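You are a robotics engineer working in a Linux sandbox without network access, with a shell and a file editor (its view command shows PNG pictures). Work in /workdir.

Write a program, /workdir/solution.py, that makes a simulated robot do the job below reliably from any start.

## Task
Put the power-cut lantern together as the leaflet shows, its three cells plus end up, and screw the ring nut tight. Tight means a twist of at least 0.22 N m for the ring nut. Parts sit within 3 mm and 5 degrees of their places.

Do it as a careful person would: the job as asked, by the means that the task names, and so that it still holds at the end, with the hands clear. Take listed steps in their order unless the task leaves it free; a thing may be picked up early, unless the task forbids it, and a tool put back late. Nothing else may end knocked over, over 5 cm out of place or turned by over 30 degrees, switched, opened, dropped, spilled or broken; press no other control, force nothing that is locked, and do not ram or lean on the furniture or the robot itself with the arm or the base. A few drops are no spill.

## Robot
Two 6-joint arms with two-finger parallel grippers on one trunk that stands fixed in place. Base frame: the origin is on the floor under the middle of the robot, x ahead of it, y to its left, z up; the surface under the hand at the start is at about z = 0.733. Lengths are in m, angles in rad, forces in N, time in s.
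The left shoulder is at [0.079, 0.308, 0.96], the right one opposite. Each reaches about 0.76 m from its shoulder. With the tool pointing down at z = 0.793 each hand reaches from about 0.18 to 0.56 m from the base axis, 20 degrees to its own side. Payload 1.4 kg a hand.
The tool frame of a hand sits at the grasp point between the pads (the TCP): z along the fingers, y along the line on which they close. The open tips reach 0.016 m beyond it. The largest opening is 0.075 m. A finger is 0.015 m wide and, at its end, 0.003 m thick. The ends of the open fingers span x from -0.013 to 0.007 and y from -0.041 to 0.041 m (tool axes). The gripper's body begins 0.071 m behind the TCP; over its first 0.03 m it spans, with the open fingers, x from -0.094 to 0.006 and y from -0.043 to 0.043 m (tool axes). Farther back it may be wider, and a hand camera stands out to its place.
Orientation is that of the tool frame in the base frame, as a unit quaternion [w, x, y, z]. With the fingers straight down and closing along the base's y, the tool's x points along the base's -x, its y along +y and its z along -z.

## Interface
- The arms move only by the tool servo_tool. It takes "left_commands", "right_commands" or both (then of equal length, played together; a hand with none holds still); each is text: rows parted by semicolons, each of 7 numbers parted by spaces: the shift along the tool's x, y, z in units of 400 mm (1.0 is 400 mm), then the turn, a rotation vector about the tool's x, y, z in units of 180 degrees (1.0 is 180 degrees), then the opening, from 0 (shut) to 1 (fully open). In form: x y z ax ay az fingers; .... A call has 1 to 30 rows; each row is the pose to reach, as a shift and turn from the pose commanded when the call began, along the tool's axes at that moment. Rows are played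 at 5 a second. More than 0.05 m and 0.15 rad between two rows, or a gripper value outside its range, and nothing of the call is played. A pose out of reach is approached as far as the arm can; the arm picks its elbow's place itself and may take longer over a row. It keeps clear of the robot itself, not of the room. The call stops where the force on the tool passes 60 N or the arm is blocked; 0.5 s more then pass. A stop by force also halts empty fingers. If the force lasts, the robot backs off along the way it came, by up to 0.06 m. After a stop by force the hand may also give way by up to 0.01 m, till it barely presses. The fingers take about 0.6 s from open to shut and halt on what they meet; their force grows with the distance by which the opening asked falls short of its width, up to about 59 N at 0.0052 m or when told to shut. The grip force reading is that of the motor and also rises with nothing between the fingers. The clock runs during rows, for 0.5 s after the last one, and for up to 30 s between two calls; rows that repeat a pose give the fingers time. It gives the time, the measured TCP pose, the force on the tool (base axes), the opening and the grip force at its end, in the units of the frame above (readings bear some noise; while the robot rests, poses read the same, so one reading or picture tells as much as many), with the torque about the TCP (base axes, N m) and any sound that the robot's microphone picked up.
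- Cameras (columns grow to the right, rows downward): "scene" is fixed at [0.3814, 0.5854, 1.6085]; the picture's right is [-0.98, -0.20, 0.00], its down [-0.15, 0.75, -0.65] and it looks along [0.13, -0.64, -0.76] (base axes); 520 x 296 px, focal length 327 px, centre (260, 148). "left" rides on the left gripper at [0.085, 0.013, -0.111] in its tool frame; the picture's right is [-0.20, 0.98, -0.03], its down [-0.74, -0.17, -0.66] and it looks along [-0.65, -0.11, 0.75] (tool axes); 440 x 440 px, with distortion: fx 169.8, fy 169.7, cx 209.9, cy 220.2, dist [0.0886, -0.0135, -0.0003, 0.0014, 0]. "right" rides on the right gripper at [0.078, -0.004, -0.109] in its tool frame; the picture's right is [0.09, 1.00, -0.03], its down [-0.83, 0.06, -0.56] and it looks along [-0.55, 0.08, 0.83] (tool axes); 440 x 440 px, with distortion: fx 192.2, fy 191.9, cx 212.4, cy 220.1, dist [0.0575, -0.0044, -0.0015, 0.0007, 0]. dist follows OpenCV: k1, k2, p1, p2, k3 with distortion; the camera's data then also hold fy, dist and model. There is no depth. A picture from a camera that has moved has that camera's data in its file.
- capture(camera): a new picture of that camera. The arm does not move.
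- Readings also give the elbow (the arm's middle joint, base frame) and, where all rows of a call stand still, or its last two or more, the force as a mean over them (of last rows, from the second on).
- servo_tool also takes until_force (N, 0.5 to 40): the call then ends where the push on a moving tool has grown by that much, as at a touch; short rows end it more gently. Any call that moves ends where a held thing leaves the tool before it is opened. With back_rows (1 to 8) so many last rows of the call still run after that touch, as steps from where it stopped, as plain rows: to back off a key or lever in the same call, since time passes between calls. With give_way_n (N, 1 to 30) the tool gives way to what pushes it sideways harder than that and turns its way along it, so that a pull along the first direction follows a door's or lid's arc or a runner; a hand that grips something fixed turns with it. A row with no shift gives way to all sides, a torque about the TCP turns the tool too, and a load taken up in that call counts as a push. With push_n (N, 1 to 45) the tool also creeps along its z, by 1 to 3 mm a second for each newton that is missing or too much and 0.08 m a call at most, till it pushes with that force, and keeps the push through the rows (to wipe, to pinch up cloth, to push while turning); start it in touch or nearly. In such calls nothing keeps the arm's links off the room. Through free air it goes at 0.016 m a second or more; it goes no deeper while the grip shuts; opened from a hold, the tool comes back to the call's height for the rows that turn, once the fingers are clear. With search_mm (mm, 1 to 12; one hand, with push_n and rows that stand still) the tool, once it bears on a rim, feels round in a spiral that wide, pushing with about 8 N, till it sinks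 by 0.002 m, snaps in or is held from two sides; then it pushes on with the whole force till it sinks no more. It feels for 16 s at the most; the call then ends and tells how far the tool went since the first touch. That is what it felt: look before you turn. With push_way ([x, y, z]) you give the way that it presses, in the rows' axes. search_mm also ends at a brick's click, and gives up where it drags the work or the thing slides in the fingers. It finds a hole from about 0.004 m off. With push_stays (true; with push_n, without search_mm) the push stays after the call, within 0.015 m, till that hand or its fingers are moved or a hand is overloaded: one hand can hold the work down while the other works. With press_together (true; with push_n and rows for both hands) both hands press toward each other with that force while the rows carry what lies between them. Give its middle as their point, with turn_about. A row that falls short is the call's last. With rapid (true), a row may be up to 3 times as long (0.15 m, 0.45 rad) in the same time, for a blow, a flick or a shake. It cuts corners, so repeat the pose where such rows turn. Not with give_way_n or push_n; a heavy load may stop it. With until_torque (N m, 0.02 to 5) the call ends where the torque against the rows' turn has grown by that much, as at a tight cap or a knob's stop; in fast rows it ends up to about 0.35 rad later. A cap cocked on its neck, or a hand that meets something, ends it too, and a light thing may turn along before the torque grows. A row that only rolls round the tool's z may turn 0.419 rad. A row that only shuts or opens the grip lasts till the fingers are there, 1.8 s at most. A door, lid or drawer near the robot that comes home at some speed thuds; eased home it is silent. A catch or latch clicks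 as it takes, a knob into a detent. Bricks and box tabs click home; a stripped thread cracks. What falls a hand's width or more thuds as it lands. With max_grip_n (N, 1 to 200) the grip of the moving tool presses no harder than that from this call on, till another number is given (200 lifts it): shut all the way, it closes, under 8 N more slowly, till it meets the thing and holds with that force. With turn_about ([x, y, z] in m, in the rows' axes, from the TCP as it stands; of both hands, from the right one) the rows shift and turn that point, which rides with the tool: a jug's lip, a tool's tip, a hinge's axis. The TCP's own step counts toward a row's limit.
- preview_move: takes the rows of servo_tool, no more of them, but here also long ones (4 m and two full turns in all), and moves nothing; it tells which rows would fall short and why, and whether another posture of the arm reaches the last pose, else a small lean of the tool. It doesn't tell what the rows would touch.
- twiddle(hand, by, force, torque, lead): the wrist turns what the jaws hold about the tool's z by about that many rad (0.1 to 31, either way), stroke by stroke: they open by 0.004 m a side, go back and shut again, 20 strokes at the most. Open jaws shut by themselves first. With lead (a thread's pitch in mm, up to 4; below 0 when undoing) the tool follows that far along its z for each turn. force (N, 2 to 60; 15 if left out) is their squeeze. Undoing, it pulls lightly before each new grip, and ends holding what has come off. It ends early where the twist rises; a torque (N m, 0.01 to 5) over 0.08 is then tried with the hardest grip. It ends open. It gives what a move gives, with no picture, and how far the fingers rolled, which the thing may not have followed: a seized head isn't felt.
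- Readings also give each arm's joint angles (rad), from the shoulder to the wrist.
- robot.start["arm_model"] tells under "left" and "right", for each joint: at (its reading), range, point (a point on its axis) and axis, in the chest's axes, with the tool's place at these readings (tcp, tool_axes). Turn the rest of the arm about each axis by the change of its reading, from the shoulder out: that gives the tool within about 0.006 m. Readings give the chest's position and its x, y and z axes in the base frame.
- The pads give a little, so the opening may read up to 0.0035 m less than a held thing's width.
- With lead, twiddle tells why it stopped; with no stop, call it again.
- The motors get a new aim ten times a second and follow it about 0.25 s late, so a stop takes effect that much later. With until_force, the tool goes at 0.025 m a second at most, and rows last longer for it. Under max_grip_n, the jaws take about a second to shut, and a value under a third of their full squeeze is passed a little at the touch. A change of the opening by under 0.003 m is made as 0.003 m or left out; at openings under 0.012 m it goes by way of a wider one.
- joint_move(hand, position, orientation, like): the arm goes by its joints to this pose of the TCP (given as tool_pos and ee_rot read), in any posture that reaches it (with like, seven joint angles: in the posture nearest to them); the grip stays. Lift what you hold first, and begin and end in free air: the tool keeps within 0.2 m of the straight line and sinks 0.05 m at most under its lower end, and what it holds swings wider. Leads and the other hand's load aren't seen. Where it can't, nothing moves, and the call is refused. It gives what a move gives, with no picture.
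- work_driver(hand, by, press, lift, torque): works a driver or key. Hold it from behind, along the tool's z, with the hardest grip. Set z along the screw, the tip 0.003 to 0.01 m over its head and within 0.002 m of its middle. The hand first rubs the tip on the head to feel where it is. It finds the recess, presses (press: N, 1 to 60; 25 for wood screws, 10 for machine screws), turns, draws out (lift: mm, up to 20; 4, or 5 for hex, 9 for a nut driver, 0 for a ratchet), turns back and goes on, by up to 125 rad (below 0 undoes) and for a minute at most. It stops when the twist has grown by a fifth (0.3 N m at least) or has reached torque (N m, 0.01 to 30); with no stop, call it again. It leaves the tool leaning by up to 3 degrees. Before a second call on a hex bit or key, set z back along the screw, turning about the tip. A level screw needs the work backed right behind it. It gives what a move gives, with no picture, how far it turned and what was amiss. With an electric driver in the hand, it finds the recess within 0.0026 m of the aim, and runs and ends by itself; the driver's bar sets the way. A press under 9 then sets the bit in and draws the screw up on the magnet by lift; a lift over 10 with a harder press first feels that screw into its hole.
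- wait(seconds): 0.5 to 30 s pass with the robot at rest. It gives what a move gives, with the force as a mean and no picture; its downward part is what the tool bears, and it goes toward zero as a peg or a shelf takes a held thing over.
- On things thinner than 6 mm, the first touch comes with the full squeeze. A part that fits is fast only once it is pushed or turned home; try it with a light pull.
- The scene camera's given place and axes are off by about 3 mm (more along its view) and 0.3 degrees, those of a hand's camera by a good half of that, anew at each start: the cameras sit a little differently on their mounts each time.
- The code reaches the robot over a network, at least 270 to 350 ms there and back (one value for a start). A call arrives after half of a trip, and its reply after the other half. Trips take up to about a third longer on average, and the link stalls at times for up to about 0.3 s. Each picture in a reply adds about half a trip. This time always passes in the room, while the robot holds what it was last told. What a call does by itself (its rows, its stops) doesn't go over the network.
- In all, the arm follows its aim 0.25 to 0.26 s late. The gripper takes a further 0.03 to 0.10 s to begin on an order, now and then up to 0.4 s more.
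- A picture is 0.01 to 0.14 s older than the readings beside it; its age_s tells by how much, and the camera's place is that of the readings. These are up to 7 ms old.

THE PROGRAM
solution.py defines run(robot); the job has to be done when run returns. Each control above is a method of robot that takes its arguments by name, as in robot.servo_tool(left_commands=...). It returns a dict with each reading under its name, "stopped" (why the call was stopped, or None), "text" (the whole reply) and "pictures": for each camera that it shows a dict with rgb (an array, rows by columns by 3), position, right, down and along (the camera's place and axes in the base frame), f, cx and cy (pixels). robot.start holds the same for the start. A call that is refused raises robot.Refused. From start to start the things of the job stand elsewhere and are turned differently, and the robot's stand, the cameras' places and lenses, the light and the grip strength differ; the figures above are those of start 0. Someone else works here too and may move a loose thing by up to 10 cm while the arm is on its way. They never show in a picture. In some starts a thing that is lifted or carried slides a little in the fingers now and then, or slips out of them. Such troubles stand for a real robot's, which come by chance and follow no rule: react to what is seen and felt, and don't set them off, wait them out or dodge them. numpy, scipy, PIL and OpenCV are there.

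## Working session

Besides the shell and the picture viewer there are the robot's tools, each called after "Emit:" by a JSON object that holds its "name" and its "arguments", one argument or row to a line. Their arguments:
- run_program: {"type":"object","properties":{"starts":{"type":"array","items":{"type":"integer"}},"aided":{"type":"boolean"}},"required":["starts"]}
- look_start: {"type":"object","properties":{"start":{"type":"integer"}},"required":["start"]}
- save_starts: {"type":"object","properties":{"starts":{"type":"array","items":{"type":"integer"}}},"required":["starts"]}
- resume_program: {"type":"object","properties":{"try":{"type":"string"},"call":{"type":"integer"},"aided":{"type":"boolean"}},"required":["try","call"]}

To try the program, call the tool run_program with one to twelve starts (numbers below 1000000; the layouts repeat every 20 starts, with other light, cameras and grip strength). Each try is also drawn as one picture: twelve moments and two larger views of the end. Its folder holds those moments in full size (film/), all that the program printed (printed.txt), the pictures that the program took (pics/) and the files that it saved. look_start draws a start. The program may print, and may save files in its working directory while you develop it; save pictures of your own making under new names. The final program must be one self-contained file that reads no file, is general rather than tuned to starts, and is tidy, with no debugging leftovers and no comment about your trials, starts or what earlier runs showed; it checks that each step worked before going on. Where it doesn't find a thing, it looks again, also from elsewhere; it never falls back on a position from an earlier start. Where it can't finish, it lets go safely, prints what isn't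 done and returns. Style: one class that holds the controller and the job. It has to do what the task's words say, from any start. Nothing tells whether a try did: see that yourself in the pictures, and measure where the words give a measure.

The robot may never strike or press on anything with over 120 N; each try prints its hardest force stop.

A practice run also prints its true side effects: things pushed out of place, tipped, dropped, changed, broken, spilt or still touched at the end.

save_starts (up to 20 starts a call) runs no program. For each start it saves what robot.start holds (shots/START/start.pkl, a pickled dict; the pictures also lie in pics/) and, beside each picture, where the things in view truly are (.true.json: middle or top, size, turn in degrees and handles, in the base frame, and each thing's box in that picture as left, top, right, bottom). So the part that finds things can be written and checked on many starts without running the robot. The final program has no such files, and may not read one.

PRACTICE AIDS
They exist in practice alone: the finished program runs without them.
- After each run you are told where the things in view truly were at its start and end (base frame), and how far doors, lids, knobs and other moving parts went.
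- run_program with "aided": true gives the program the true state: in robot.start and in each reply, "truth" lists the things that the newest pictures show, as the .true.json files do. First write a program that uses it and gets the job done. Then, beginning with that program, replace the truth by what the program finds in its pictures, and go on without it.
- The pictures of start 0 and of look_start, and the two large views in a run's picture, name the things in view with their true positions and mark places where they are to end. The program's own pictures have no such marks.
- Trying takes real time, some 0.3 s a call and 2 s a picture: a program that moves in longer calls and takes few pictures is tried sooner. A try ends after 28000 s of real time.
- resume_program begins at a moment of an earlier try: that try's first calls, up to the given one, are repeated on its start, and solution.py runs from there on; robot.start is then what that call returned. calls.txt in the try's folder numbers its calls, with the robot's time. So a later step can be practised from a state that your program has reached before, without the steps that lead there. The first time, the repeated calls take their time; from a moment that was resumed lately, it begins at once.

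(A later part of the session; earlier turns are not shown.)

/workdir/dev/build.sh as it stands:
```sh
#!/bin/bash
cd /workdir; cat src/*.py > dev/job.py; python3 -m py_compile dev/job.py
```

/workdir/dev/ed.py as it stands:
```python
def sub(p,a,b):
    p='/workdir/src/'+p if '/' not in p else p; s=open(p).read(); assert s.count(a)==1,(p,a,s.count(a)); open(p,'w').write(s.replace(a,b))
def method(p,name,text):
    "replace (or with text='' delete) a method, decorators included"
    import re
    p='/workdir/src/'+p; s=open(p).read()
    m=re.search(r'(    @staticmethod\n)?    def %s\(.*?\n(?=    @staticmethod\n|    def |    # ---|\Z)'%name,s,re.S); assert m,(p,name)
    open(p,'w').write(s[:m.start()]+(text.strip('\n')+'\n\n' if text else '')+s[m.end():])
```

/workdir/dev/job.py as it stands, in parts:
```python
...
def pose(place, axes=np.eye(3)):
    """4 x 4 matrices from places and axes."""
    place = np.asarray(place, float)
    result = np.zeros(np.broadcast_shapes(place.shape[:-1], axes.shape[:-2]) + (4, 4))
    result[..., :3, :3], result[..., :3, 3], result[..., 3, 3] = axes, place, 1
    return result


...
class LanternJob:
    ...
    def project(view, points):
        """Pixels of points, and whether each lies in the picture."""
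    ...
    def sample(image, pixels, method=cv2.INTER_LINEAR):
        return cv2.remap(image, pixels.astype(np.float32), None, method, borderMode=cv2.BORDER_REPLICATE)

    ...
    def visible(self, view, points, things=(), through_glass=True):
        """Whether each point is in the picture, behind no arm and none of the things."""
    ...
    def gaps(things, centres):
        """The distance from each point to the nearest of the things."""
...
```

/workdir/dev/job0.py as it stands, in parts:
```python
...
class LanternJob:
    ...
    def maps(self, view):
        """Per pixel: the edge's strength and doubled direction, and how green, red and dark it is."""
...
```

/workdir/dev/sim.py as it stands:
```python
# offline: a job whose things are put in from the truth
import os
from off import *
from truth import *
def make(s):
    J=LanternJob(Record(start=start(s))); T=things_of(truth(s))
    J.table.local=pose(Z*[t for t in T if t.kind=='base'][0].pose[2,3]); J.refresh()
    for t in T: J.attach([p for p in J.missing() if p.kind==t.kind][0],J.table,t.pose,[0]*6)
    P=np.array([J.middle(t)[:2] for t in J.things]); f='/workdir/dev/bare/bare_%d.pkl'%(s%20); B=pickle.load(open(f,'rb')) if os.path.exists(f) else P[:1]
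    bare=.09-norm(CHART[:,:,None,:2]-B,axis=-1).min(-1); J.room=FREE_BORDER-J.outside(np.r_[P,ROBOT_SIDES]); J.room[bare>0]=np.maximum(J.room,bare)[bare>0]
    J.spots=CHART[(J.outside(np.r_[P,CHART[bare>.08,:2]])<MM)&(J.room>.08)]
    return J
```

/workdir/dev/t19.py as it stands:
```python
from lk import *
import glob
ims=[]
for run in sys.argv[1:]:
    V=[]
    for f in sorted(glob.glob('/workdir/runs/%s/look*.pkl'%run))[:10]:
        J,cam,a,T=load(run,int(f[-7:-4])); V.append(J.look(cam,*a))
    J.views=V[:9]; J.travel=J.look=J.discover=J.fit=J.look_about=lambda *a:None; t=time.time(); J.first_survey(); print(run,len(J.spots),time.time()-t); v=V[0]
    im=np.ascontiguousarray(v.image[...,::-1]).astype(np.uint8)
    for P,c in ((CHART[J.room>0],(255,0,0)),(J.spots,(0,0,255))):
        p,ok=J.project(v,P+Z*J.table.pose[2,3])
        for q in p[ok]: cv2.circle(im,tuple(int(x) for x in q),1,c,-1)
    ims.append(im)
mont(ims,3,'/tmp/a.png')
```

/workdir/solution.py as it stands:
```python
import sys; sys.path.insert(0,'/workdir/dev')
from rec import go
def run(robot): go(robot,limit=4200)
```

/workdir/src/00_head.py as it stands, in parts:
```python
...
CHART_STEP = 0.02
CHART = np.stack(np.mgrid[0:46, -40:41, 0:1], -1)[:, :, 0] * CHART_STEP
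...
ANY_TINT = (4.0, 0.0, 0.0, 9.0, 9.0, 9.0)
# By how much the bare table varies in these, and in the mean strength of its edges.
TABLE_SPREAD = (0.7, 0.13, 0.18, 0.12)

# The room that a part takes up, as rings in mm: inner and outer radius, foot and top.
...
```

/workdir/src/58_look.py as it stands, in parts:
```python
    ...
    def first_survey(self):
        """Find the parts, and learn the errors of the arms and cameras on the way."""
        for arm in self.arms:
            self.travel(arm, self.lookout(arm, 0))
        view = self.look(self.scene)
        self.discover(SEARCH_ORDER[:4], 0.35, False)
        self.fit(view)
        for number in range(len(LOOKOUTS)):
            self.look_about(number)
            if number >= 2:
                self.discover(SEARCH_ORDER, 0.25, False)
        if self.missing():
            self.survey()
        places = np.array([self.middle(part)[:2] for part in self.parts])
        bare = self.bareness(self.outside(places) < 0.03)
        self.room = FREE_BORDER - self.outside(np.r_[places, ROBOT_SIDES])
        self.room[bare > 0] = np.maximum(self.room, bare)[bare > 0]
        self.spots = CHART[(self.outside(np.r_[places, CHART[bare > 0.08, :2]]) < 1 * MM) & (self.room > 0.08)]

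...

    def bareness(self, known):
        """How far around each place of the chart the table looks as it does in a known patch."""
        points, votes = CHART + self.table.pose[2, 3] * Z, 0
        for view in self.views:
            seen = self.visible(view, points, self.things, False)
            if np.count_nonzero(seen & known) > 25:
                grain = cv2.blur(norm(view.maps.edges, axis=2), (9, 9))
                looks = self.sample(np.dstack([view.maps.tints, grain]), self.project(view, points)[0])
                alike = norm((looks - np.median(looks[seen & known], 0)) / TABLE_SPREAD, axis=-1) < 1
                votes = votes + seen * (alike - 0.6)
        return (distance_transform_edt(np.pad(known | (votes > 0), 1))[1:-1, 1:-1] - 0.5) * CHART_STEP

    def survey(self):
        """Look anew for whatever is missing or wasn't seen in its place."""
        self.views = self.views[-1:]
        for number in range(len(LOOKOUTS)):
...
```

View /tmp/a.png

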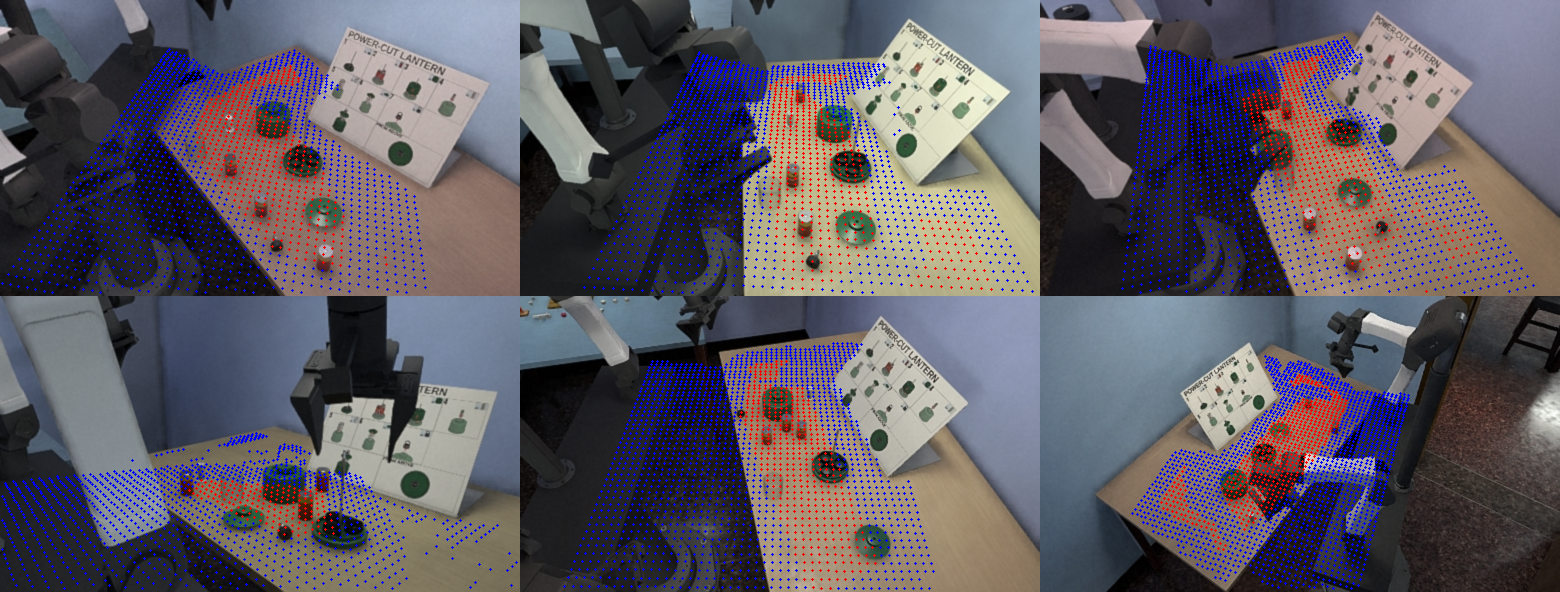

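```bash
cd /workdir/dev; python3 - <<'E'
from ed import *
method('58_look.py','bareness','''
    def bareness(self, known):
        """How far around each place of the chart the table looks as it does in a known patch."""
        points, votes = CHART + self.table.pose[2, 3] * Z, 0
        near_parts = self.gaps(self.things, points) < 0.06
        for view in self.views:
            seen, pixels = self.visible(view, points, self.things, False), self.project(view, points)[0]
            if np.count_nonzero(seen & known) > 25:
                tints = self.sample(view.maps.tints, pixels)
                grain = self.sample(cv2.blur(norm(view.maps.edges, axis=2), (9, 9)), pixels)
                alike = norm((tints - np.median(tints[seen & known], 0)) / TABLE_TINT_SPREAD, axis=-1) < 1
                alike &= near_parts | (grain < np.median(grain[seen & known]) + 0.1)
                votes = votes + seen * (alike - 0.6)
        return (distance_transform_edt(np.pad(known | (votes > 0), 1))[1:-1, 1:-1] - 0.5) * CHART_STEP
''')
sub('00_head.py','# By how much the bare table varies in these, and in the mean strength of its edges.\nTABLE_SPREAD = (0.7, 0.13, 0.18, 0.12)\n','TABLE_TINT_SPREAD = (0.65, 0.12, 0.17)\n')
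E
./build.sh; python3 t19.py 025_start10 025_start14 025_start15 025_start17 025_start19 024_start2 | tr '\n' ' '; python3 -c "
import cv2; cv2.imwrite('/tmp/a.png',cv2.resize(cv2.imread('/tmp/a.png'),None,fx=.75,fy=.75,interpolation=cv2.INTER_AREA))"
```

```text
025_start10 508 0.12589311599731445 025_start14 599 0.11914563179016113 025_start15 515 0.1152181625366211 025_start17 681 0.10899162292480469 025_start19 494 0.1097404956817627 024_start2 607 0.12224459648132324 
```

View /tmp/a.png

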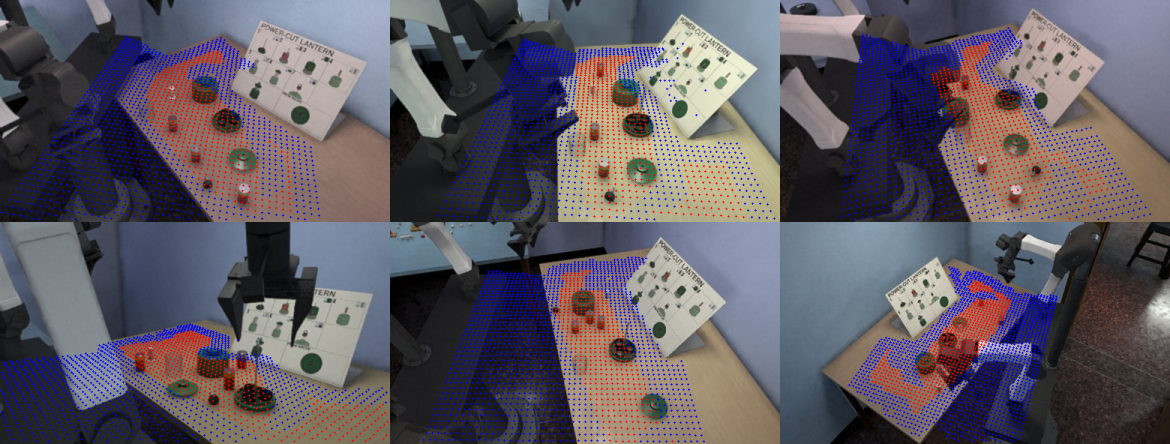

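```bash
cd /workdir; sed -i 's/limit=4200/limit=2900/' solution.py; (cd dev; timeout 400 python3 mock.py 19 9 | cut -c1-200)
```

```text
19  put-base0(0.54 -0.10) put-base1(0.46 0.14) drag t651 screw 5 225 OK 352 calls 922 s sim, 70 s
9  put-base0(0.36 0.14) drag t571 screw 0 230 OK 334 calls 838 s sim, 74 s
```

Emit:
{"name": "run_program", "arguments": {
  "starts": [14,17,19,21,24,27,35,38],
  "aided": true
}}

```text
start 14: the program ran to its end; ended at 534 s after 236 calls; force stops 0; side effects: none; picture: runs/026_start14/film.png
truly, at the start (base frame, m): lantern base middle [0.567, -0.018, 0.817], turned -177.0 degrees; dry cell middle [0.411, -0.077, 0.755], turned 12.0 degrees; dry cell middle [0.427, 0.306, 0.755], turned 38.0 degrees; dry cell middle [0.443, -0.224, 0.755], turned -61.0 degrees; battery housing middle [0.531, 0.143, 0.764], turned -88.0 degrees; light tower middle [0.396, 0.166, 0.75], turned -38.0 degrees; lantern globe middle [0.357, -0.143, 0.759], turned -143.0 degrees; lantern hood middle [0.561, -0.21, 0.739], turned -146.0 degrees; ring nut middle [0.465, -0.298, 0.739], turned 63.0 degrees
truly, at the end (base frame, m): lantern base middle [0.344, 0.066, 0.817], turned -163.0 degrees; battery housing middle [0.344, 0.066, 0.78], turned -80.0 degrees; light tower middle [0.396, 0.166, 0.75], turned -38.0 degrees; lantern globe middle [0.357, -0.143, 0.759], turned -143.0 degrees; lantern hood middle [0.561, -0.21, 0.739], turned -146.0 degrees; ring nut middle [0.465, -0.298, 0.739], turned 63.0 degrees
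A step went wrong: the cell isn't where it was.
A step went wrong: the globe isn't where it was.
A step went wrong: the globe isn't where it was.
A step went wrong: the globe isn't where it was.
A step went wrong: the globe isn't where it was.
A step went wrong: the globe isn't where it was.
A step went wrong: the globe isn't where it was.
A step went wrong: the globe isn't where it was.
Not done: fitting the tower, fitting the globe, fitting the hood, fitting the nut, tightening the nut.
real 583 s, cpu 76 s

start 17: the program ran to its end; ended at 1036 s after 404 calls; force stops 0; side effects: none; picture: runs/026_start17/film.png
truly, at the start (base frame, m): lantern base middle [0.546, -0.157, 0.831], turned -26.0 degrees; dry cell middle [0.55, -0.057, 0.77], turned -158.0 degrees; dry cell middle [0.413, 0.225, 0.77], turned 58.0 degrees; dry cell middle [0.693, 0.023, 0.77], turned 127.0 degrees; battery housing middle [0.596, 0.063, 0.778], turned 86.0 degrees; light tower middle [0.487, 0.276, 0.764], turned 176.0 degrees; lantern globe middle [0.482, 0.127, 0.773], turned 13.0 degrees; lantern hood middle [0.439, 0.023, 0.753], turned -71.0 degrees; ring nut middle [0.457, -0.084, 0.753], turned 69.0 degrees
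truly, at the end (base frame, m): lantern base middle [0.484, -0.191, 0.831], turned -36.0 degrees; battery housing middle [0.484, -0.191, 0.794], turned 31.0 degrees; light tower middle [0.484, -0.191, 0.858], turned 102.0 degrees; lantern globe middle [0.484, -0.191, 0.855], turned -15.0 degrees; lantern hood middle [0.485, -0.192, 0.897], turned -120.0 degrees; ring nut middle [0.484, -0.191, 0.93], turned 91.0 degrees
The lantern is put together and its nut is tight.
real 1458 s, cpu 79 s

start 19: the program ran to its end; ended at 1133 s after 407 calls; force stops 0; side effects: none; picture: runs/026_start19/film.png
truly, at the start (base frame, m): lantern base middle [0.674, 0.109, 0.818], turned 149.0 degrees; dry cell middle [0.542, 0.269, 0.757], turned -39.0 degrees; dry cell middle [0.591, 0.239, 0.757], turned -15.0 degrees; dry cell middle [0.48, 0.214, 0.757], turned 37.0 degrees; battery housing middle [0.513, 0.356, 0.765], turned -4.0 degrees; light tower middle [0.628, 0.417, 0.751], turned -83.0 degrees; lantern globe middle [0.503, 0.026, 0.76], turned -158.0 degrees; lantern hood middle [0.764, -0.124, 0.74], turned -158.0 degrees; ring nut middle [0.38, 0.336, 0.74], turned 123.0 degrees
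truly, at the end (base frame, m): lantern base middle [0.468, 0.142, 0.818], turned 122.0 degrees; battery housing middle [0.468, 0.143, 0.781], turned -7.0 degrees; light tower middle [0.468, 0.143, 0.845], turned -91.0 degrees; lantern globe middle [0.468, 0.143, 0.842], turned -148.0 degrees; lantern hood middle [0.468, 0.142, 0.884], turned -127.0 degrees; ring nut middle [0.468, 0.142, 0.917], turned 119.0 degrees
The lantern is put together and its nut is tight.
real 1657 s, cpu 139 s

start 21: the program ran to its end; ended at 1138 s after 431 calls; force stops 0; side effects: none; picture: runs/026_start21/film.png
truly, at the start (base frame, m): lantern base middle [0.718, 0.124, 0.828], turned -55.0 degrees; dry cell middle [0.487, 0.083, 0.766], turned -30.0 degrees; dry cell middle [0.44, 0.31, 0.766], turned 4.0 degrees; dry cell middle [0.396, 0.474, 0.766], turned 84.0 degrees; battery housing middle [0.526, 0.467, 0.775], turned -80.0 degrees; light tower middle [0.551, 0.029, 0.761], turned 170.0 degrees; lantern globe middle [0.495, -0.079, 0.77], turned -13.0 degrees; lantern hood middle [0.743, -0.143, 0.75], turned -5.0 degrees; ring nut middle [0.478, 0.011, 0.75], turned -21.0 degrees
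truly, at the end (base frame, m): lantern base middle [0.462, 0.189, 0.828], turned -6.0 degrees; battery housing middle [0.462, 0.189, 0.791], turned -125.0 degrees; light tower middle [0.462, 0.189, 0.855], turned 164.0 degrees; lantern globe middle [0.462, 0.189, 0.852], turned 10.0 degrees; lantern hood middle [0.462, 0.189, 0.894], turned 26.0 degrees; ring nut middle [0.462, 0.189, 0.927], turned 102.0 degrees
The lantern is put together and its nut is tight.
real 1696 s, cpu 142 s

start 24: the program ran to its end; ended at 1096 s after 430 calls; force stops 0; side effects: none; picture: runs/026_start24/film.png
truly, at the start (base frame, m): lantern base middle [0.568, -0.028, 0.82], turned -97.0 degrees; dry cell middle [0.469, 0.011, 0.758], turned -123.0 degrees; dry cell middle [0.441, -0.112, 0.758], turned 158.0 degrees; dry cell middle [0.381, -0.28, 0.758], turned -84.0 degrees; battery housing middle [0.489, 0.132, 0.767], turned -171.0 degrees; light tower middle [0.425, -0.048, 0.753], turned 147.0 degrees; lantern globe middle [0.325, 0.247, 0.762], turned 16.0 degrees; lantern hood middle [0.611, -0.311, 0.742], turned 89.0 degrees; ring nut middle [0.594, -0.202, 0.742], turned 34.0 degrees
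truly, at the end (base frame, m): lantern base middle [0.377, 0.028, 0.82], turned -19.0 degrees; battery housing middle [0.377, 0.028, 0.783], turned 134.0 degrees; light tower middle [0.377, 0.028, 0.847], turned 80.0 degrees; lantern globe middle [0.378, 0.028, 0.844], turned -16.0 degrees; lantern hood middle [0.377, 0.028, 0.886], turned 132.0 degrees; ring nut middle [0.377, 0.028, 0.918], turned -81.0 degrees
A step went wrong: the base isn't where it was.
A step went wrong: the globe isn't where it was.
A step went wrong: the globe isn't where it was.
A step went wrong: the nut isn't where it was.
The lantern is put together and its nut is tight.
real 1472 s, cpu 119 s

start 27: the program ran to its end; ended at 1162 s after 422 calls; force stops 0; side effects: none; picture: runs/026_start27/film.png
truly, at the start (base frame, m): lantern base middle [0.518, 0.05, 0.822], turned 50.0 degrees; dry cell middle [0.429, -0.118, 0.761], turned 168.0 degrees; dry cell middle [0.355, 0.259, 0.761], turned -62.0 degrees; dry cell middle [0.492, -0.128, 0.761], turned 96.0 degrees; battery housing middle [0.545, 0.335, 0.769], turned -171.0 degrees; light tower middle [0.572, 0.189, 0.755], turned 142.0 degrees; lantern globe middle [0.555, -0.205, 0.764], turned 72.0 degrees; lantern hood middle [0.676, -0.147, 0.744], turned -11.0 degrees; ring nut middle [0.681, 0.073, 0.744], turned -7.0 degrees
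truly, at the end (base frame, m): lantern base middle [0.399, 0.072, 0.822], turned 63.0 degrees; battery housing middle [0.399, 0.072, 0.785], turned 137.0 degrees; light tower middle [0.399, 0.072, 0.849], turned 118.0 degrees; lantern globe middle [0.398, 0.073, 0.846], turned 114.0 degrees; lantern hood middle [0.399, 0.072, 0.888], turned 17.0 degrees; ring nut middle [0.399, 0.072, 0.921], turned 164.0 degrees
A step went wrong: stopped in row 8 (left hand): the held thing left the tool; the commanded pose is now the measured one.
The lantern is put together and its nut is tight.
real 1596 s, cpu 161 s

start 35: the program ran to its end; ended at 1066 s after 392 calls; force stops 0; side effects: none; picture: runs/026_start35/film.png
truly, at the start (base frame, m): lantern base middle [0.63, -0.027, 0.814], turned -89.0 degrees; dry cell middle [0.445, -0.318, 0.752], turned -5.0 degrees; dry cell middle [0.471, 0.098, 0.752], turned -92.0 degrees; dry cell middle [0.517, -0.44, 0.752], turned -34.0 degrees; battery housing middle [0.401, -0.068, 0.761], turned -163.0 degrees; light tower middle [0.39, 0.22, 0.747], turned -50.0 degrees; lantern globe middle [0.409, -0.176, 0.756], turned -158.0 degrees; lantern hood middle [0.589, -0.25, 0.736], turned 153.0 degrees; ring nut middle [0.609, -0.377, 0.736], turned -139.0 degrees
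truly, at the end (base frame, m): lantern base middle [0.329, 0.052, 0.814], turned -90.0 degrees; battery housing middle [0.329, 0.053, 0.777], turned -154.0 degrees; light tower middle [0.329, 0.052, 0.841], turned -77.0 degrees; lantern globe middle [0.329, 0.053, 0.838], turned -133.0 degrees; lantern hood middle [0.329, 0.053, 0.88], turned -155.0 degrees; ring nut middle [0.329, 0.052, 0.912], turned -89.0 degrees
A step went wrong: stopped in row 7 (right hand): the arm was blocked; the commanded pose is now the measured one.
A step went wrong: the base isn't where it was.
The lantern is put together and its nut is tight.
real 1580 s, cpu 208 s

start 38: the program ran to its end; ended at 1048 s after 419 calls; force stops 0; side effects: none; picture: runs/026_start38/film.png
truly, at the start (base frame, m): lantern base middle [0.686, -0.015, 0.822], turned 73.0 degrees; dry cell middle [0.488, -0.359, 0.761], turned 87.0 degrees; dry cell middle [0.476, -0.035, 0.761], turned 131.0 degrees; dry cell middle [0.553, 0.17, 0.761], turned -159.0 degrees; battery housing middle [0.724, 0.151, 0.769], turned -158.0 degrees; light tower middle [0.506, -0.197, 0.755], turned 47.0 degrees; lantern globe middle [0.525, -0.29, 0.764], turned 103.0 degrees; lantern hood middle [0.643, -0.284, 0.744], turned 53.0 degrees; ring nut middle [0.413, -0.171, 0.744], turned 139.0 degrees
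truly, at the end (base frame, m): lantern base middle [0.509, 0.074, 0.822], turned 66.0 degrees; battery housing middle [0.508, 0.075, 0.785], turned -175.0 degrees; light tower middle [0.508, 0.074, 0.849], turned 79.0 degrees; lantern globe middle [0.507, 0.075, 0.846], turned 139.0 degrees; lantern hood middle [0.508, 0.074, 0.888], turned 87.0 degrees; ring nut middle [0.509, 0.074, 0.921], turned 169.0 degrees
The lantern is put together and its nut is tight.
real 1470 s, cpu 89 s
```

```bash
cd /workdir; ls; ls dev src 2>/dev/null; wc -l dev/src/*.py src/*.py 2>/dev/null
```

```text
dev
old
pics
runs
shots
solution.py
src
start0
dev:
__pycache__
aud.py
aud2.py
bare
bl.py
bl2.py
build.sh
cal1.py
cal10.py
cal2.pkl
cal2.py
cal3.py
cal4.pkl
cal4.py
cal5.py
cal6.py
cal7.py
cal8.py
cal9.pkl
cal9.py
calposes.pkl
calposes.py
dr.py
ed.py
fr.py
gs.py
job.py
job0.py
kin.py
kin2.py
lay.py
lg.sh
lib.py
lk.py
mock.py
mont.py
off.py
off0.py
plot.py
rec.py
replay.py
sim.py
t1.py
t10.py
t11.py
t12.py
t13.py
t14.py
t15.py
t16.py
t17.py
t18.py
t19.py
t2.py
t3.py
t4.py
t5.py
t6.py
t7.py
t8.py
t9.py
tr.py
truth.py
vote.py
vshow.py
wt.py

src:
00_head.py
10_math.py
20_init.py
30_kin.py
35_motion.py
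40_shapes.py
50_vision.py
55_search.py
58_look.py
60_plan.py
70_handle.py
80_nut.py
90_main.py
  134 src/00_head.py
   72 src/10_math.py
  123 src/20_init.py
   80 src/30_kin.py
  107 src/35_motion.py
  112 src/40_shapes.py
  138 src/50_vision.py
  180 src/55_search.py
  134 src/58_look.py
  228 src/60_plan.py
  203 src/70_handle.py
   83 src/80_nut.py
  113 src/90_main.py
 1707 total
```

```bash
cd /workdir; cat src/00_head.py src/10_math.py src/20_init.py
```

```text
"""Put the power-cut lantern together: cells, housing, light tower, globe, hood and ring nut.

Every part is a turned shape whose outline is fitted to the edges in the pictures. One Kalman
filter holds the parts' poses together with the errors of the arms and cameras, so the hands are
steered by what they see. Lengths are in metres and angles in radians, unless noted otherwise.
"""
from contextlib import suppress
from types import SimpleNamespace as Record

import cv2
import numpy as np
from numpy.linalg import norm
from scipy.linalg import block_diag
from scipy.ndimage import distance_transform_edt, map_coordinates
from scipy.spatial import ConvexHull
from scipy.spatial.transform import Rotation

MM = 0.001
DEG = np.pi / 180
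X, Y, Z = np.eye(3)
ORIGIN = np.zeros(3)
MM_DEG = np.array([MM, MM, MM, DEG, DEG, DEG])
TABLE_HEIGHT = 0.733
TRUNK_FRONT, TRUNK_TOP = 0.168, 0.925
ROBOT_SIDES = np.array([[0, 0.5], [0, -0.5]])
# Where no bare table is seen farther than FREE_BORDER from the parts, other things may stand up to FREE_HEIGHT.
FREE_BORDER, FREE_HEIGHT = 0.13, 0.29
CHART_STEP = 0.02
CHART = np.stack(np.mgrid[0:46, -40:41, 0:1], -1)[:, :, 0] * CHART_STEP

# The arm. Its joints are: swing, shoulder, elbow, wrist pitch, wrist yaw and roll.
ARM_ROOT = np.array([0.06, 0.3, 0.9602])
SHOULDER, UPPER_ARM, WRIST = 0.02, 0.264, 0.074
FOREARM, FOREARM_BEND = np.hypot(0.245, 0.06), np.arctan2(0.06, 0.245)
WRIST_TO_TCP = np.array([0.044, 0.0, 0.1663])
TOOL_AHEAD = np.array([-Z, Y, X]).T
TOOL_DOWN = np.array([-X, Y, -Z]).T
JOINT_LOW = np.array([-1.7, -1.0, 0.48, -1.46, -1.42, -1.98])
JOINT_HIGH = np.array([1.7, 1.95, 2.85, 1.46, 1.42, 1.98])
# With its elbow straighter than this, the arm follows small steps badly.
STEADY_ELBOW = 0.9
# A motor rests LAG behind its command, and DRAG more for each metre of the hand's leverage, and sinks
# by SAG. Its link follows with some PLAY, and droops by up to FLEX as the leverage grows past FLEX_LEVER.
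JOINT_LAG = np.array([7.5, 1.0, 10.8, 18.5, 17.5, 14.2]) / 1000
JOINT_DRAG = np.array([0, 66, 26, 52, 52, 0]) / 1000
JOINT_SAG = np.array([0.0, 3.2, 4.2, 1.2, 0.0, 0.0]) / 1000
JOINT_PLAY = np.array([3.2, 1.5, 0.6, 0.9, 1.9, 0.6]) / 1000
JOINT_GIVE = 1 / np.array([80, 80, 80, 10, 10, 10])
JOINT_FLEX = np.array([0.0, 15.0, 3.0, 4.5, 1.3, 0.0]) / 1000
FLEX_LEVER = np.array([1.0, 1.0, 1.0, 0.015, 0.015, 1.0])
HAND_MIDDLE = np.array([-0.03, 0.0, -0.1])
ARM_GAP = 0.06
FULL_OPENING = 0.075
FINGER_SLICES = [(14.5, 1.5), (11, 1.8), (7, 2.1), (2.5, 2.5), (-3, 3), (-9, 3.5), (-17, 5), (-28, 7), (-45, 11)]
FINGER_BALL = np.array([-25, 0, -35, 68]) * MM
PAD, FINGERTIP = np.array([[0.5, 0, 9.5], [0.5, 0, 16]]) * MM

# Profiles of the parts in mm: "radius height colour" for each corner, from the foot outward
# and up. The colour is that of the face that begins there; a capital marks a visible edge.
# g: green, k: black, m: metal, r: red, y: yellow, w: white, c: clear.
PROFILES = {
    "plate": "0 0 g, 53.4 0 g, 55.7 2.7 g, 55.7 13.9 g, 54.8 15.3 g, 53.5 15.7 g, 49.4 15.7 G,"
             "49.2 24.2 G, 47.7 24.3 G, 46.4 15.7 G, 0 15.7 g",
    "rod": "2.9 15.7 m, 2.9 182.3 m, 1.8 183.6 m, 0 183.6 m",
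    "cup": "19.1 15.7 K, 19 33.2 k, 17.8 33.5 K, 16.7 15.9 G, 7.8 15.9 M, 0 15.9 m",
    "cell": "0 0 m, 16.2 0 R, 16.3 42.1 Y, 16.3 57.6 M, 15.4 58.6 m, 0 58.6 m",
    "housing": "0 60 g, 51 60 g, 51 0 g, 53.4 0 g, 52.7 61.6 g, 51.8 64.1 g, 48.8 65.6 g, 31.2 65.7 G,"
               "31.3 70.5 G, 29.4 70.8 G, 28.6 65.7 g, 19.5 65.7 G, 18.4 77.6 G, 4 77.6 K, 3.6 60 k",
    "tower": "3.3 0 w, 13 0 w, 13 2.8 W, 9.4 4.6 w, 9.5 49.7 W, 3.5 49.7 K, 3.3 0 k",
    "globe": "23.4 2 c, 23.4 68 c, 25.3 68 c, 25.3 0 C, 27.8 0 C, 27.8 68 C",
    "hood": "3.4 0 g, 22.8 0 g, 23.5 6.1 g, 46 6.2 g, 45.9 7.9 g, 17.9 16 G, 17.8 26.8 G, 3.6 26.8 k, 3.4 0 k",
    "nut": "0 0 k, 2.8 0 K, 12.6 0 k, 14.1 1.7 k, 14.1 13 k, 12.6 15.5 k, 0 15.5 k",
    "ring": "10.6 -1.6 m, 11.7 -1.1 m, 12.2 0 m, 11.7 1.1 m, 10.6 1.6 m, 9.5 1.1 m, 9 0 m, 9.5 -1.1 m,"
            "10.6 -1.6 m",
}
CUP_PLACES = 27.6 * MM * np.array([[np.cos(a), np.sin(a), 0] for a in np.array([90, 210, 330]) * DEG])
RING_HEIGHT = 25.8 * MM
# What each colour looks like, and by how much it varies: log brightness, red/green and green/blue.
TINTS = {
    "g": (4.1, -0.45, 0.3, 0.6, 0.22, 0.25),
    "k": (3.5, -0.05, 0.05, 0.75, 0.3, 0.2),
    "m": (4.7, 0.0, 0.0, 0.8, 0.2, 0.25),
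    "r": (4.0, 0.72, 0.42, 0.5, 0.33, 0.45),
    "y": (4.4, 0.2, 0.8, 0.5, 0.17, 0.5),
    "w": (4.8, 0.07, 0.1, 0.5, 0.13, 0.18),
    "c": (4.6, 0.05, 0.1, 0.6, 0.2, 0.25),
}
ANY_TINT = (4.0, 0.0, 0.0, 9.0, 9.0, 9.0)
TABLE_TINT_SPREAD = (0.65, 0.12, 0.17)

# The room that a part takes up, as rings in mm: inner and outer radius, foot and top.
RINGS = {
    "base": [(0, 56, 0, 17), (0, 49.5, 17, 34), (0, 3, 34, 184)],
    "cell": [(0, 16.3, 0, 60)],
    "housing": [(0, 53.5, 0, 66), (28.5, 31.3, 66, 70.5), (0, 18.7, 66, 78)],
    "tower": [(0, 13, 0, 4), (0, 9.5, 4, 50)],
    "globe": [(0, 28, 0, 68)],
    "hood": [(0, 46, 0, 9), (0, 36, 9, 13), (0, 25, 13, 15.5), (0, 18, 15.5, 27)],
    "nut": [(0, 14.2, 0, 16), (0, 12, 16, 38)],
}
# The parts in the leaflet's order, in mm: height of the middle and radius on which it lies on its side;
# width of the grip, of the open fingers around it, and the floor above which they stay; its foot's height
# in the lantern, from how far above that it comes down, and how far above it has a narrow gate to pass.
PARTS = {
    "base": Record(weight=4.3, middle=20, side=0, width=6, gape=36, floor=151, seat=0, rise=35, gates=()),
    "cell": Record(weight=1.0, middle=30, side=16.3, width=32.5, gape=55, floor=37, seat=16, rise=80, gates=(17.5,)),
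    "housing": Record(weight=0.8, middle=35, side=53.5, width=37, gape=49, floor=66, seat=16, rise=190, gates=(108, 9)),
    "tower": Record(weight=0.2, middle=25, side=11.5, width=19, gape=41, floor=25, seat=94, rise=115, gates=(90,)),
    "globe": Record(weight=0.3, middle=34, side=28, width=55.5, gape=75, floor=40, seat=82, rise=125, gates=(5,)),
    "hood": Record(weight=0.7, middle=12, side=0, width=36, gape=58, floor=15, seat=144, rise=65, gates=(40,)),
    "nut": Record(weight=0.2, middle=8, side=14.1, width=28, gape=50, floor=-1, seat=175, rise=36, gates=(8.5,)),
}
SEARCH_ORDER = ("housing", "base", "hood", "cell", "nut", "tower", "globe")
# A thing is sought anew after LOST pictures that trace its outline less than LEAST_TRACE, or one with NO_TRACE.
LOST, LEAST_TRACE, NO_TRACE = 2, 0.28, 0.1
# How far, in mm and degrees, a thing creeps between two looks, and how far it may jump now and then.
HELD_CREEP, HELD_JUMP = [0.5, 0.3, 0.5, 0.4, 0.7, 0.4], [4, 0.3, 4, 0.5, 8, 0.5]
LOOSE_CREEP, LOOSE_JUMP = [1, 1, 0, 0, 0, 1], [5, 5, 0, 0, 0, 8]
SEAT_DOUBT = [0.7, 0.7, 0.3, 0.5, 0.5, 5]
GRASP_ANGLES = np.arange(-180, 180, 5) * DEG
STAGE_COST, EASY_COST, HOPELESS = 4.0, 3.0, 40.0
WORK_SPOT, UPRIGHT_REACH = np.array([0.46, 0, 0]), (0.3, 0.465)
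GRIP_FORCE, DRAG_FORCE, DRAG_LENGTH = 30, 5, 0.08
MOST_PRESS, MOST_YIELD = 34, 0.34
# The twist on the nut, over that of its free running, at which it counts as tight at once or in the long run (N m).
TIGHT, FIRM = 0.39, 0.28
THREAD_LEAD = 1 * MM / (2 * np.pi)
MOST_TURNS, MOST_STEPS, MOST_RETRIES = 8, 60, 6

# Where the left hand waits and looks about (the right one opposite): x, y, z, yaw and tilt in degrees.
LOOKOUTS = [(0.30, 0.36, 1.03, -25, 20), (0.42, 0.20, 1.0, -10, 25), (0.46, 0.34, 1.0, -65, 30),
            (0.33, 0.22, 1.0, 20, 10)]


def turn(vector):
    """Rotation matrices from rotation vectors."""
    return Rotation.from_rotvec(vector).as_matrix()


def spin(axis, angle):
    """Rotation matrices about one axis."""
    return turn(np.multiply.outer(angle, axis))


def twist(matrix):
    """Rotation vectors from rotation matrices."""
    return Rotation.from_matrix(matrix).as_rotvec()


def unit(vector):
    return vector / (norm(vector, axis=-1, keepdims=True) + 1e-12)


def aim(yaw, tilt):
    """Tool axes with the fingers leaning out from straight down by tilt, toward yaw."""
    return spin(Z, yaw) @ spin(Y, -tilt) @ TOOL_DOWN


def pose(place, axes=np.eye(3)):
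    """4 x 4 matrices from places and axes."""
    place = np.asarray(place, float)
    result = np.zeros(np.broadcast_shapes(place.shape[:-1], axes.shape[:-2]) + (4, 4))
    result[..., :3, :3], result[..., :3, 3], result[..., 3, 3] = axes, place, 1
    return result


def place_of(frame):
    return frame[..., :3, 3]


def axes_of(frame):
    return frame[..., :3, :3]


def inverse(frame):
    return np.linalg.inv(frame)


def carry(frame, points):
    """Points given in a frame, in the axes in which that frame is given."""
    return points @ np.swapaxes(axes_of(frame), -1, -2) + (
        place_of(frame) if frame.ndim == 2 else place_of(frame)[:, None])


def nudge(step, pivot=ORIGIN):
    """The motions made of a shift step[:3] and a turn step[3:] about pivot."""
    axes = turn(step[..., 3:])
    return pose(pivot + step[..., :3] - axes @ pivot, axes)


def step_of(frame):
    """The shift and turn that make up a pose."""
    return np.concatenate([place_of(frame), twist(axes_of(frame))], -1)


def lever(frame, pivot=ORIGIN):
    """The matrix that turns a small step in a frame's own axes into an outer one about pivot."""
    axes = axes_of(frame)
    return np.block([[axes, np.cross(place_of(frame) - pivot, axes.T).T], [0 * axes, axes]])


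def grid(*values):
    """All combinations of the values, as one flat array for each argument."""
    return [column.ravel() for column in np.meshgrid(*values, indexing="ij")]


class LanternJob:
    """The controller of both arms and the job that it does.

    A step that goes wrong raises RuntimeError; the job then looks again and tries anew.
    """

    def __init__(self, robot):
        self.robot, self.reply = robot, robot.start
        self.solids = {name: self.read_profile(text) for name, text in PROFILES.items()}
        self.random = np.random.default_rng(0)
        self.frames, self.doubt = [], np.zeros((0, 0))
        self.arms, self.things, self.views, self.sketches = [], [], [], {}
        self.spots, self.room = None, FREE_BORDER - self.outside(np.r_[ROBOT_SIDES, ROBOT_SIDES * 0.7 + [0.4, 0]])
        self.twists, self.nut_level = [], (PARTS["nut"].seat + 0.5) * MM
        self.sited, self.tight = np.inf, False
        self.table = self.add_frame(None, pose(TABLE_HEIGHT * Z), [0, 0, 8, 0, 0, 0])
        self.scene = self.add_frame(None, self.camera_pose(robot.start["pictures"]["scene"]),
                                    [3, 3, 5, 0.3, 0.3, 0.3], name="scene")
        self.parts = [self.add_frame(self.table, np.eye(4), 0, kind=kind)
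                      for kind in PARTS for _ in range(3 if kind == "cell" else 1)]
        self.base = self.parts[0]
        self.add_arm("left", 1)
        self.add_arm("right", -1)

    def add_arm(self, name, side):
        """An arm is a chain of frames: root, joints, hand and camera, each with its own error."""
        arm = Record(name=name, side=side, origin=ARM_ROOT * [1, side, 1], opening=FULL_OPENING,
                     offsets=np.zeros(6), way=np.zeros(6), lift=0.0)
        arm.angles = arm.motors = arm.command = self.read_joints(arm)
        mount = inverse(self.read_pose(arm)) @ self.camera_pose(self.reply["pictures"][name])
        arm.root = self.add_frame(None, pose(arm.origin), [15, 6, 8, 0.4, 0.8, 0])
        arm.joints = self.add_frame(arm.root, np.eye(4), [10, 10, 10, 3.5, 2, 3.5])
        arm.hand = self.add_frame(arm.joints, np.eye(4), [2, 2, 2, 0.2, 0.2, 0.2])
        arm.camera = self.add_frame(arm.hand, mount, [1.7, 1.7, 2, 0.2, 0.2, 0.2], name=name)
        self.arms.append(arm)
        self.refresh()
        place = place_of(arm.hand.pose)
        self.learn(self.slopes(arm.hand, place)[:3], place_of(self.read_pose(arm)) - place, 6 * MM)

    def other(self, arm):
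        return self.arms[arm is self.arms[0]]

    def load(self, arm):
        """The thing that an arm holds, if any."""
        return next((thing for thing in self.things if thing.parent is arm.hand), None)

    def holder(self, thing):
        """The arm that holds a thing, if any."""
        return next((arm for arm in self.arms if thing.parent is arm.hand), None)

    def riders(self, frame):
        """The things that move when this frame does."""
        return [thing for thing in self.things if frame in (thing, thing.parent, thing.parent.parent)]

    def others(self, frame):
        """The things that stay behind when this frame moves."""
        return [thing for thing in self.things if thing not in self.riders(frame)]

    # ---------------------------------------------------------------- the filter

    def add_frame(self, parent, local, doubt, **more):
        """A frame that rides on its parent, with six slots in the filter; doubt is in mm and degrees."""
        frame = Record(slots=slice(len(self.doubt), len(self.doubt) + 6), parent=parent, local=local,
                       pose=local, gears=np.eye(6), **more)
        self.frames.append(frame)
        self.doubt = block_diag(self.doubt, np.diag((doubt * MM_DEG) ** 2))
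        return frame

    def attach(self, thing, parent, where, doubt):
        """Hang a thing on a parent at a pose in the room, in place of all that was known of it."""
        self.forget(thing)
        self.things.append(thing)
        thing.parent, thing.local, thing.misses = parent, inverse(parent.pose) @ where, 0
        self.refresh()
        self.doubt = self.loosened(thing, doubt)

    def forget(self, thing):
        self.things = [other for other in self.things if other is not thing]
        self.doubt[thing.slots] = self.doubt[:, thing.slots] = 0
        thing.parent = self.table

    def loosened(self, thing, doubt):
        """The filter's covariance if a thing may have moved by doubt (mm and degrees, in its parent's axes)."""
        pivot = PAD if self.holder(thing) else carry(thing.local, PARTS[thing.kind].middle * MM * Z)
        spread = np.c_[np.linalg.inv(lever(thing.local, pivot)) * doubt * MM_DEG, np.eye(6)[5] * doubt[5] * DEG]
        result = self.doubt.copy()
        result[thing.slots, thing.slots] += spread @ spread.T
        return result

    def refresh(self):
        """Work out the pose of every frame in the room."""
        for arm in self.arms:
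            joints = arm.angles + self.bend(arm, arm.angles)
            arm.joints.local = self.chain(joints)[0]
            arm.joints.gears = lever(pose(ORIGIN, axes_of(arm.joints.local).T)) @ self.jacobian(joints)
        for frame in self.frames:
            frame.pose, parent = frame.local, frame.parent
            while parent:
                frame.pose, parent = parent.local @ frame.pose, parent.parent

    def slopes(self, frame, pivot):
        """How a frame shifts and turns about pivot with each slot of the filter."""
        slopes = np.zeros((6, len(self.doubt)))
        while frame:
            slopes[:, frame.slots] = lever(frame.pose, pivot) @ frame.gears
            frame = frame.parent
        return slopes

    def correct(self, change):
        """Move every frame by its share of a change of the filter's state."""
        for frame in self.frames:
            frame.local = frame.local @ nudge(change[frame.slots])
        for arm in self.arms:
            arm.offsets = arm.offsets + change[arm.joints.slots]
        self.refresh()

    def learn(self, slopes, misses, noise):
        """The Kalman update for measurements that differ by misses from what was expected."""
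        shared = slopes @ self.doubt
        gain = np.linalg.solve(shared @ slopes.T + noise ** 2 * np.eye(len(misses)), shared).T
        self.doubt = self.doubt - gain @ shared
        self.correct(gain @ misses)
```

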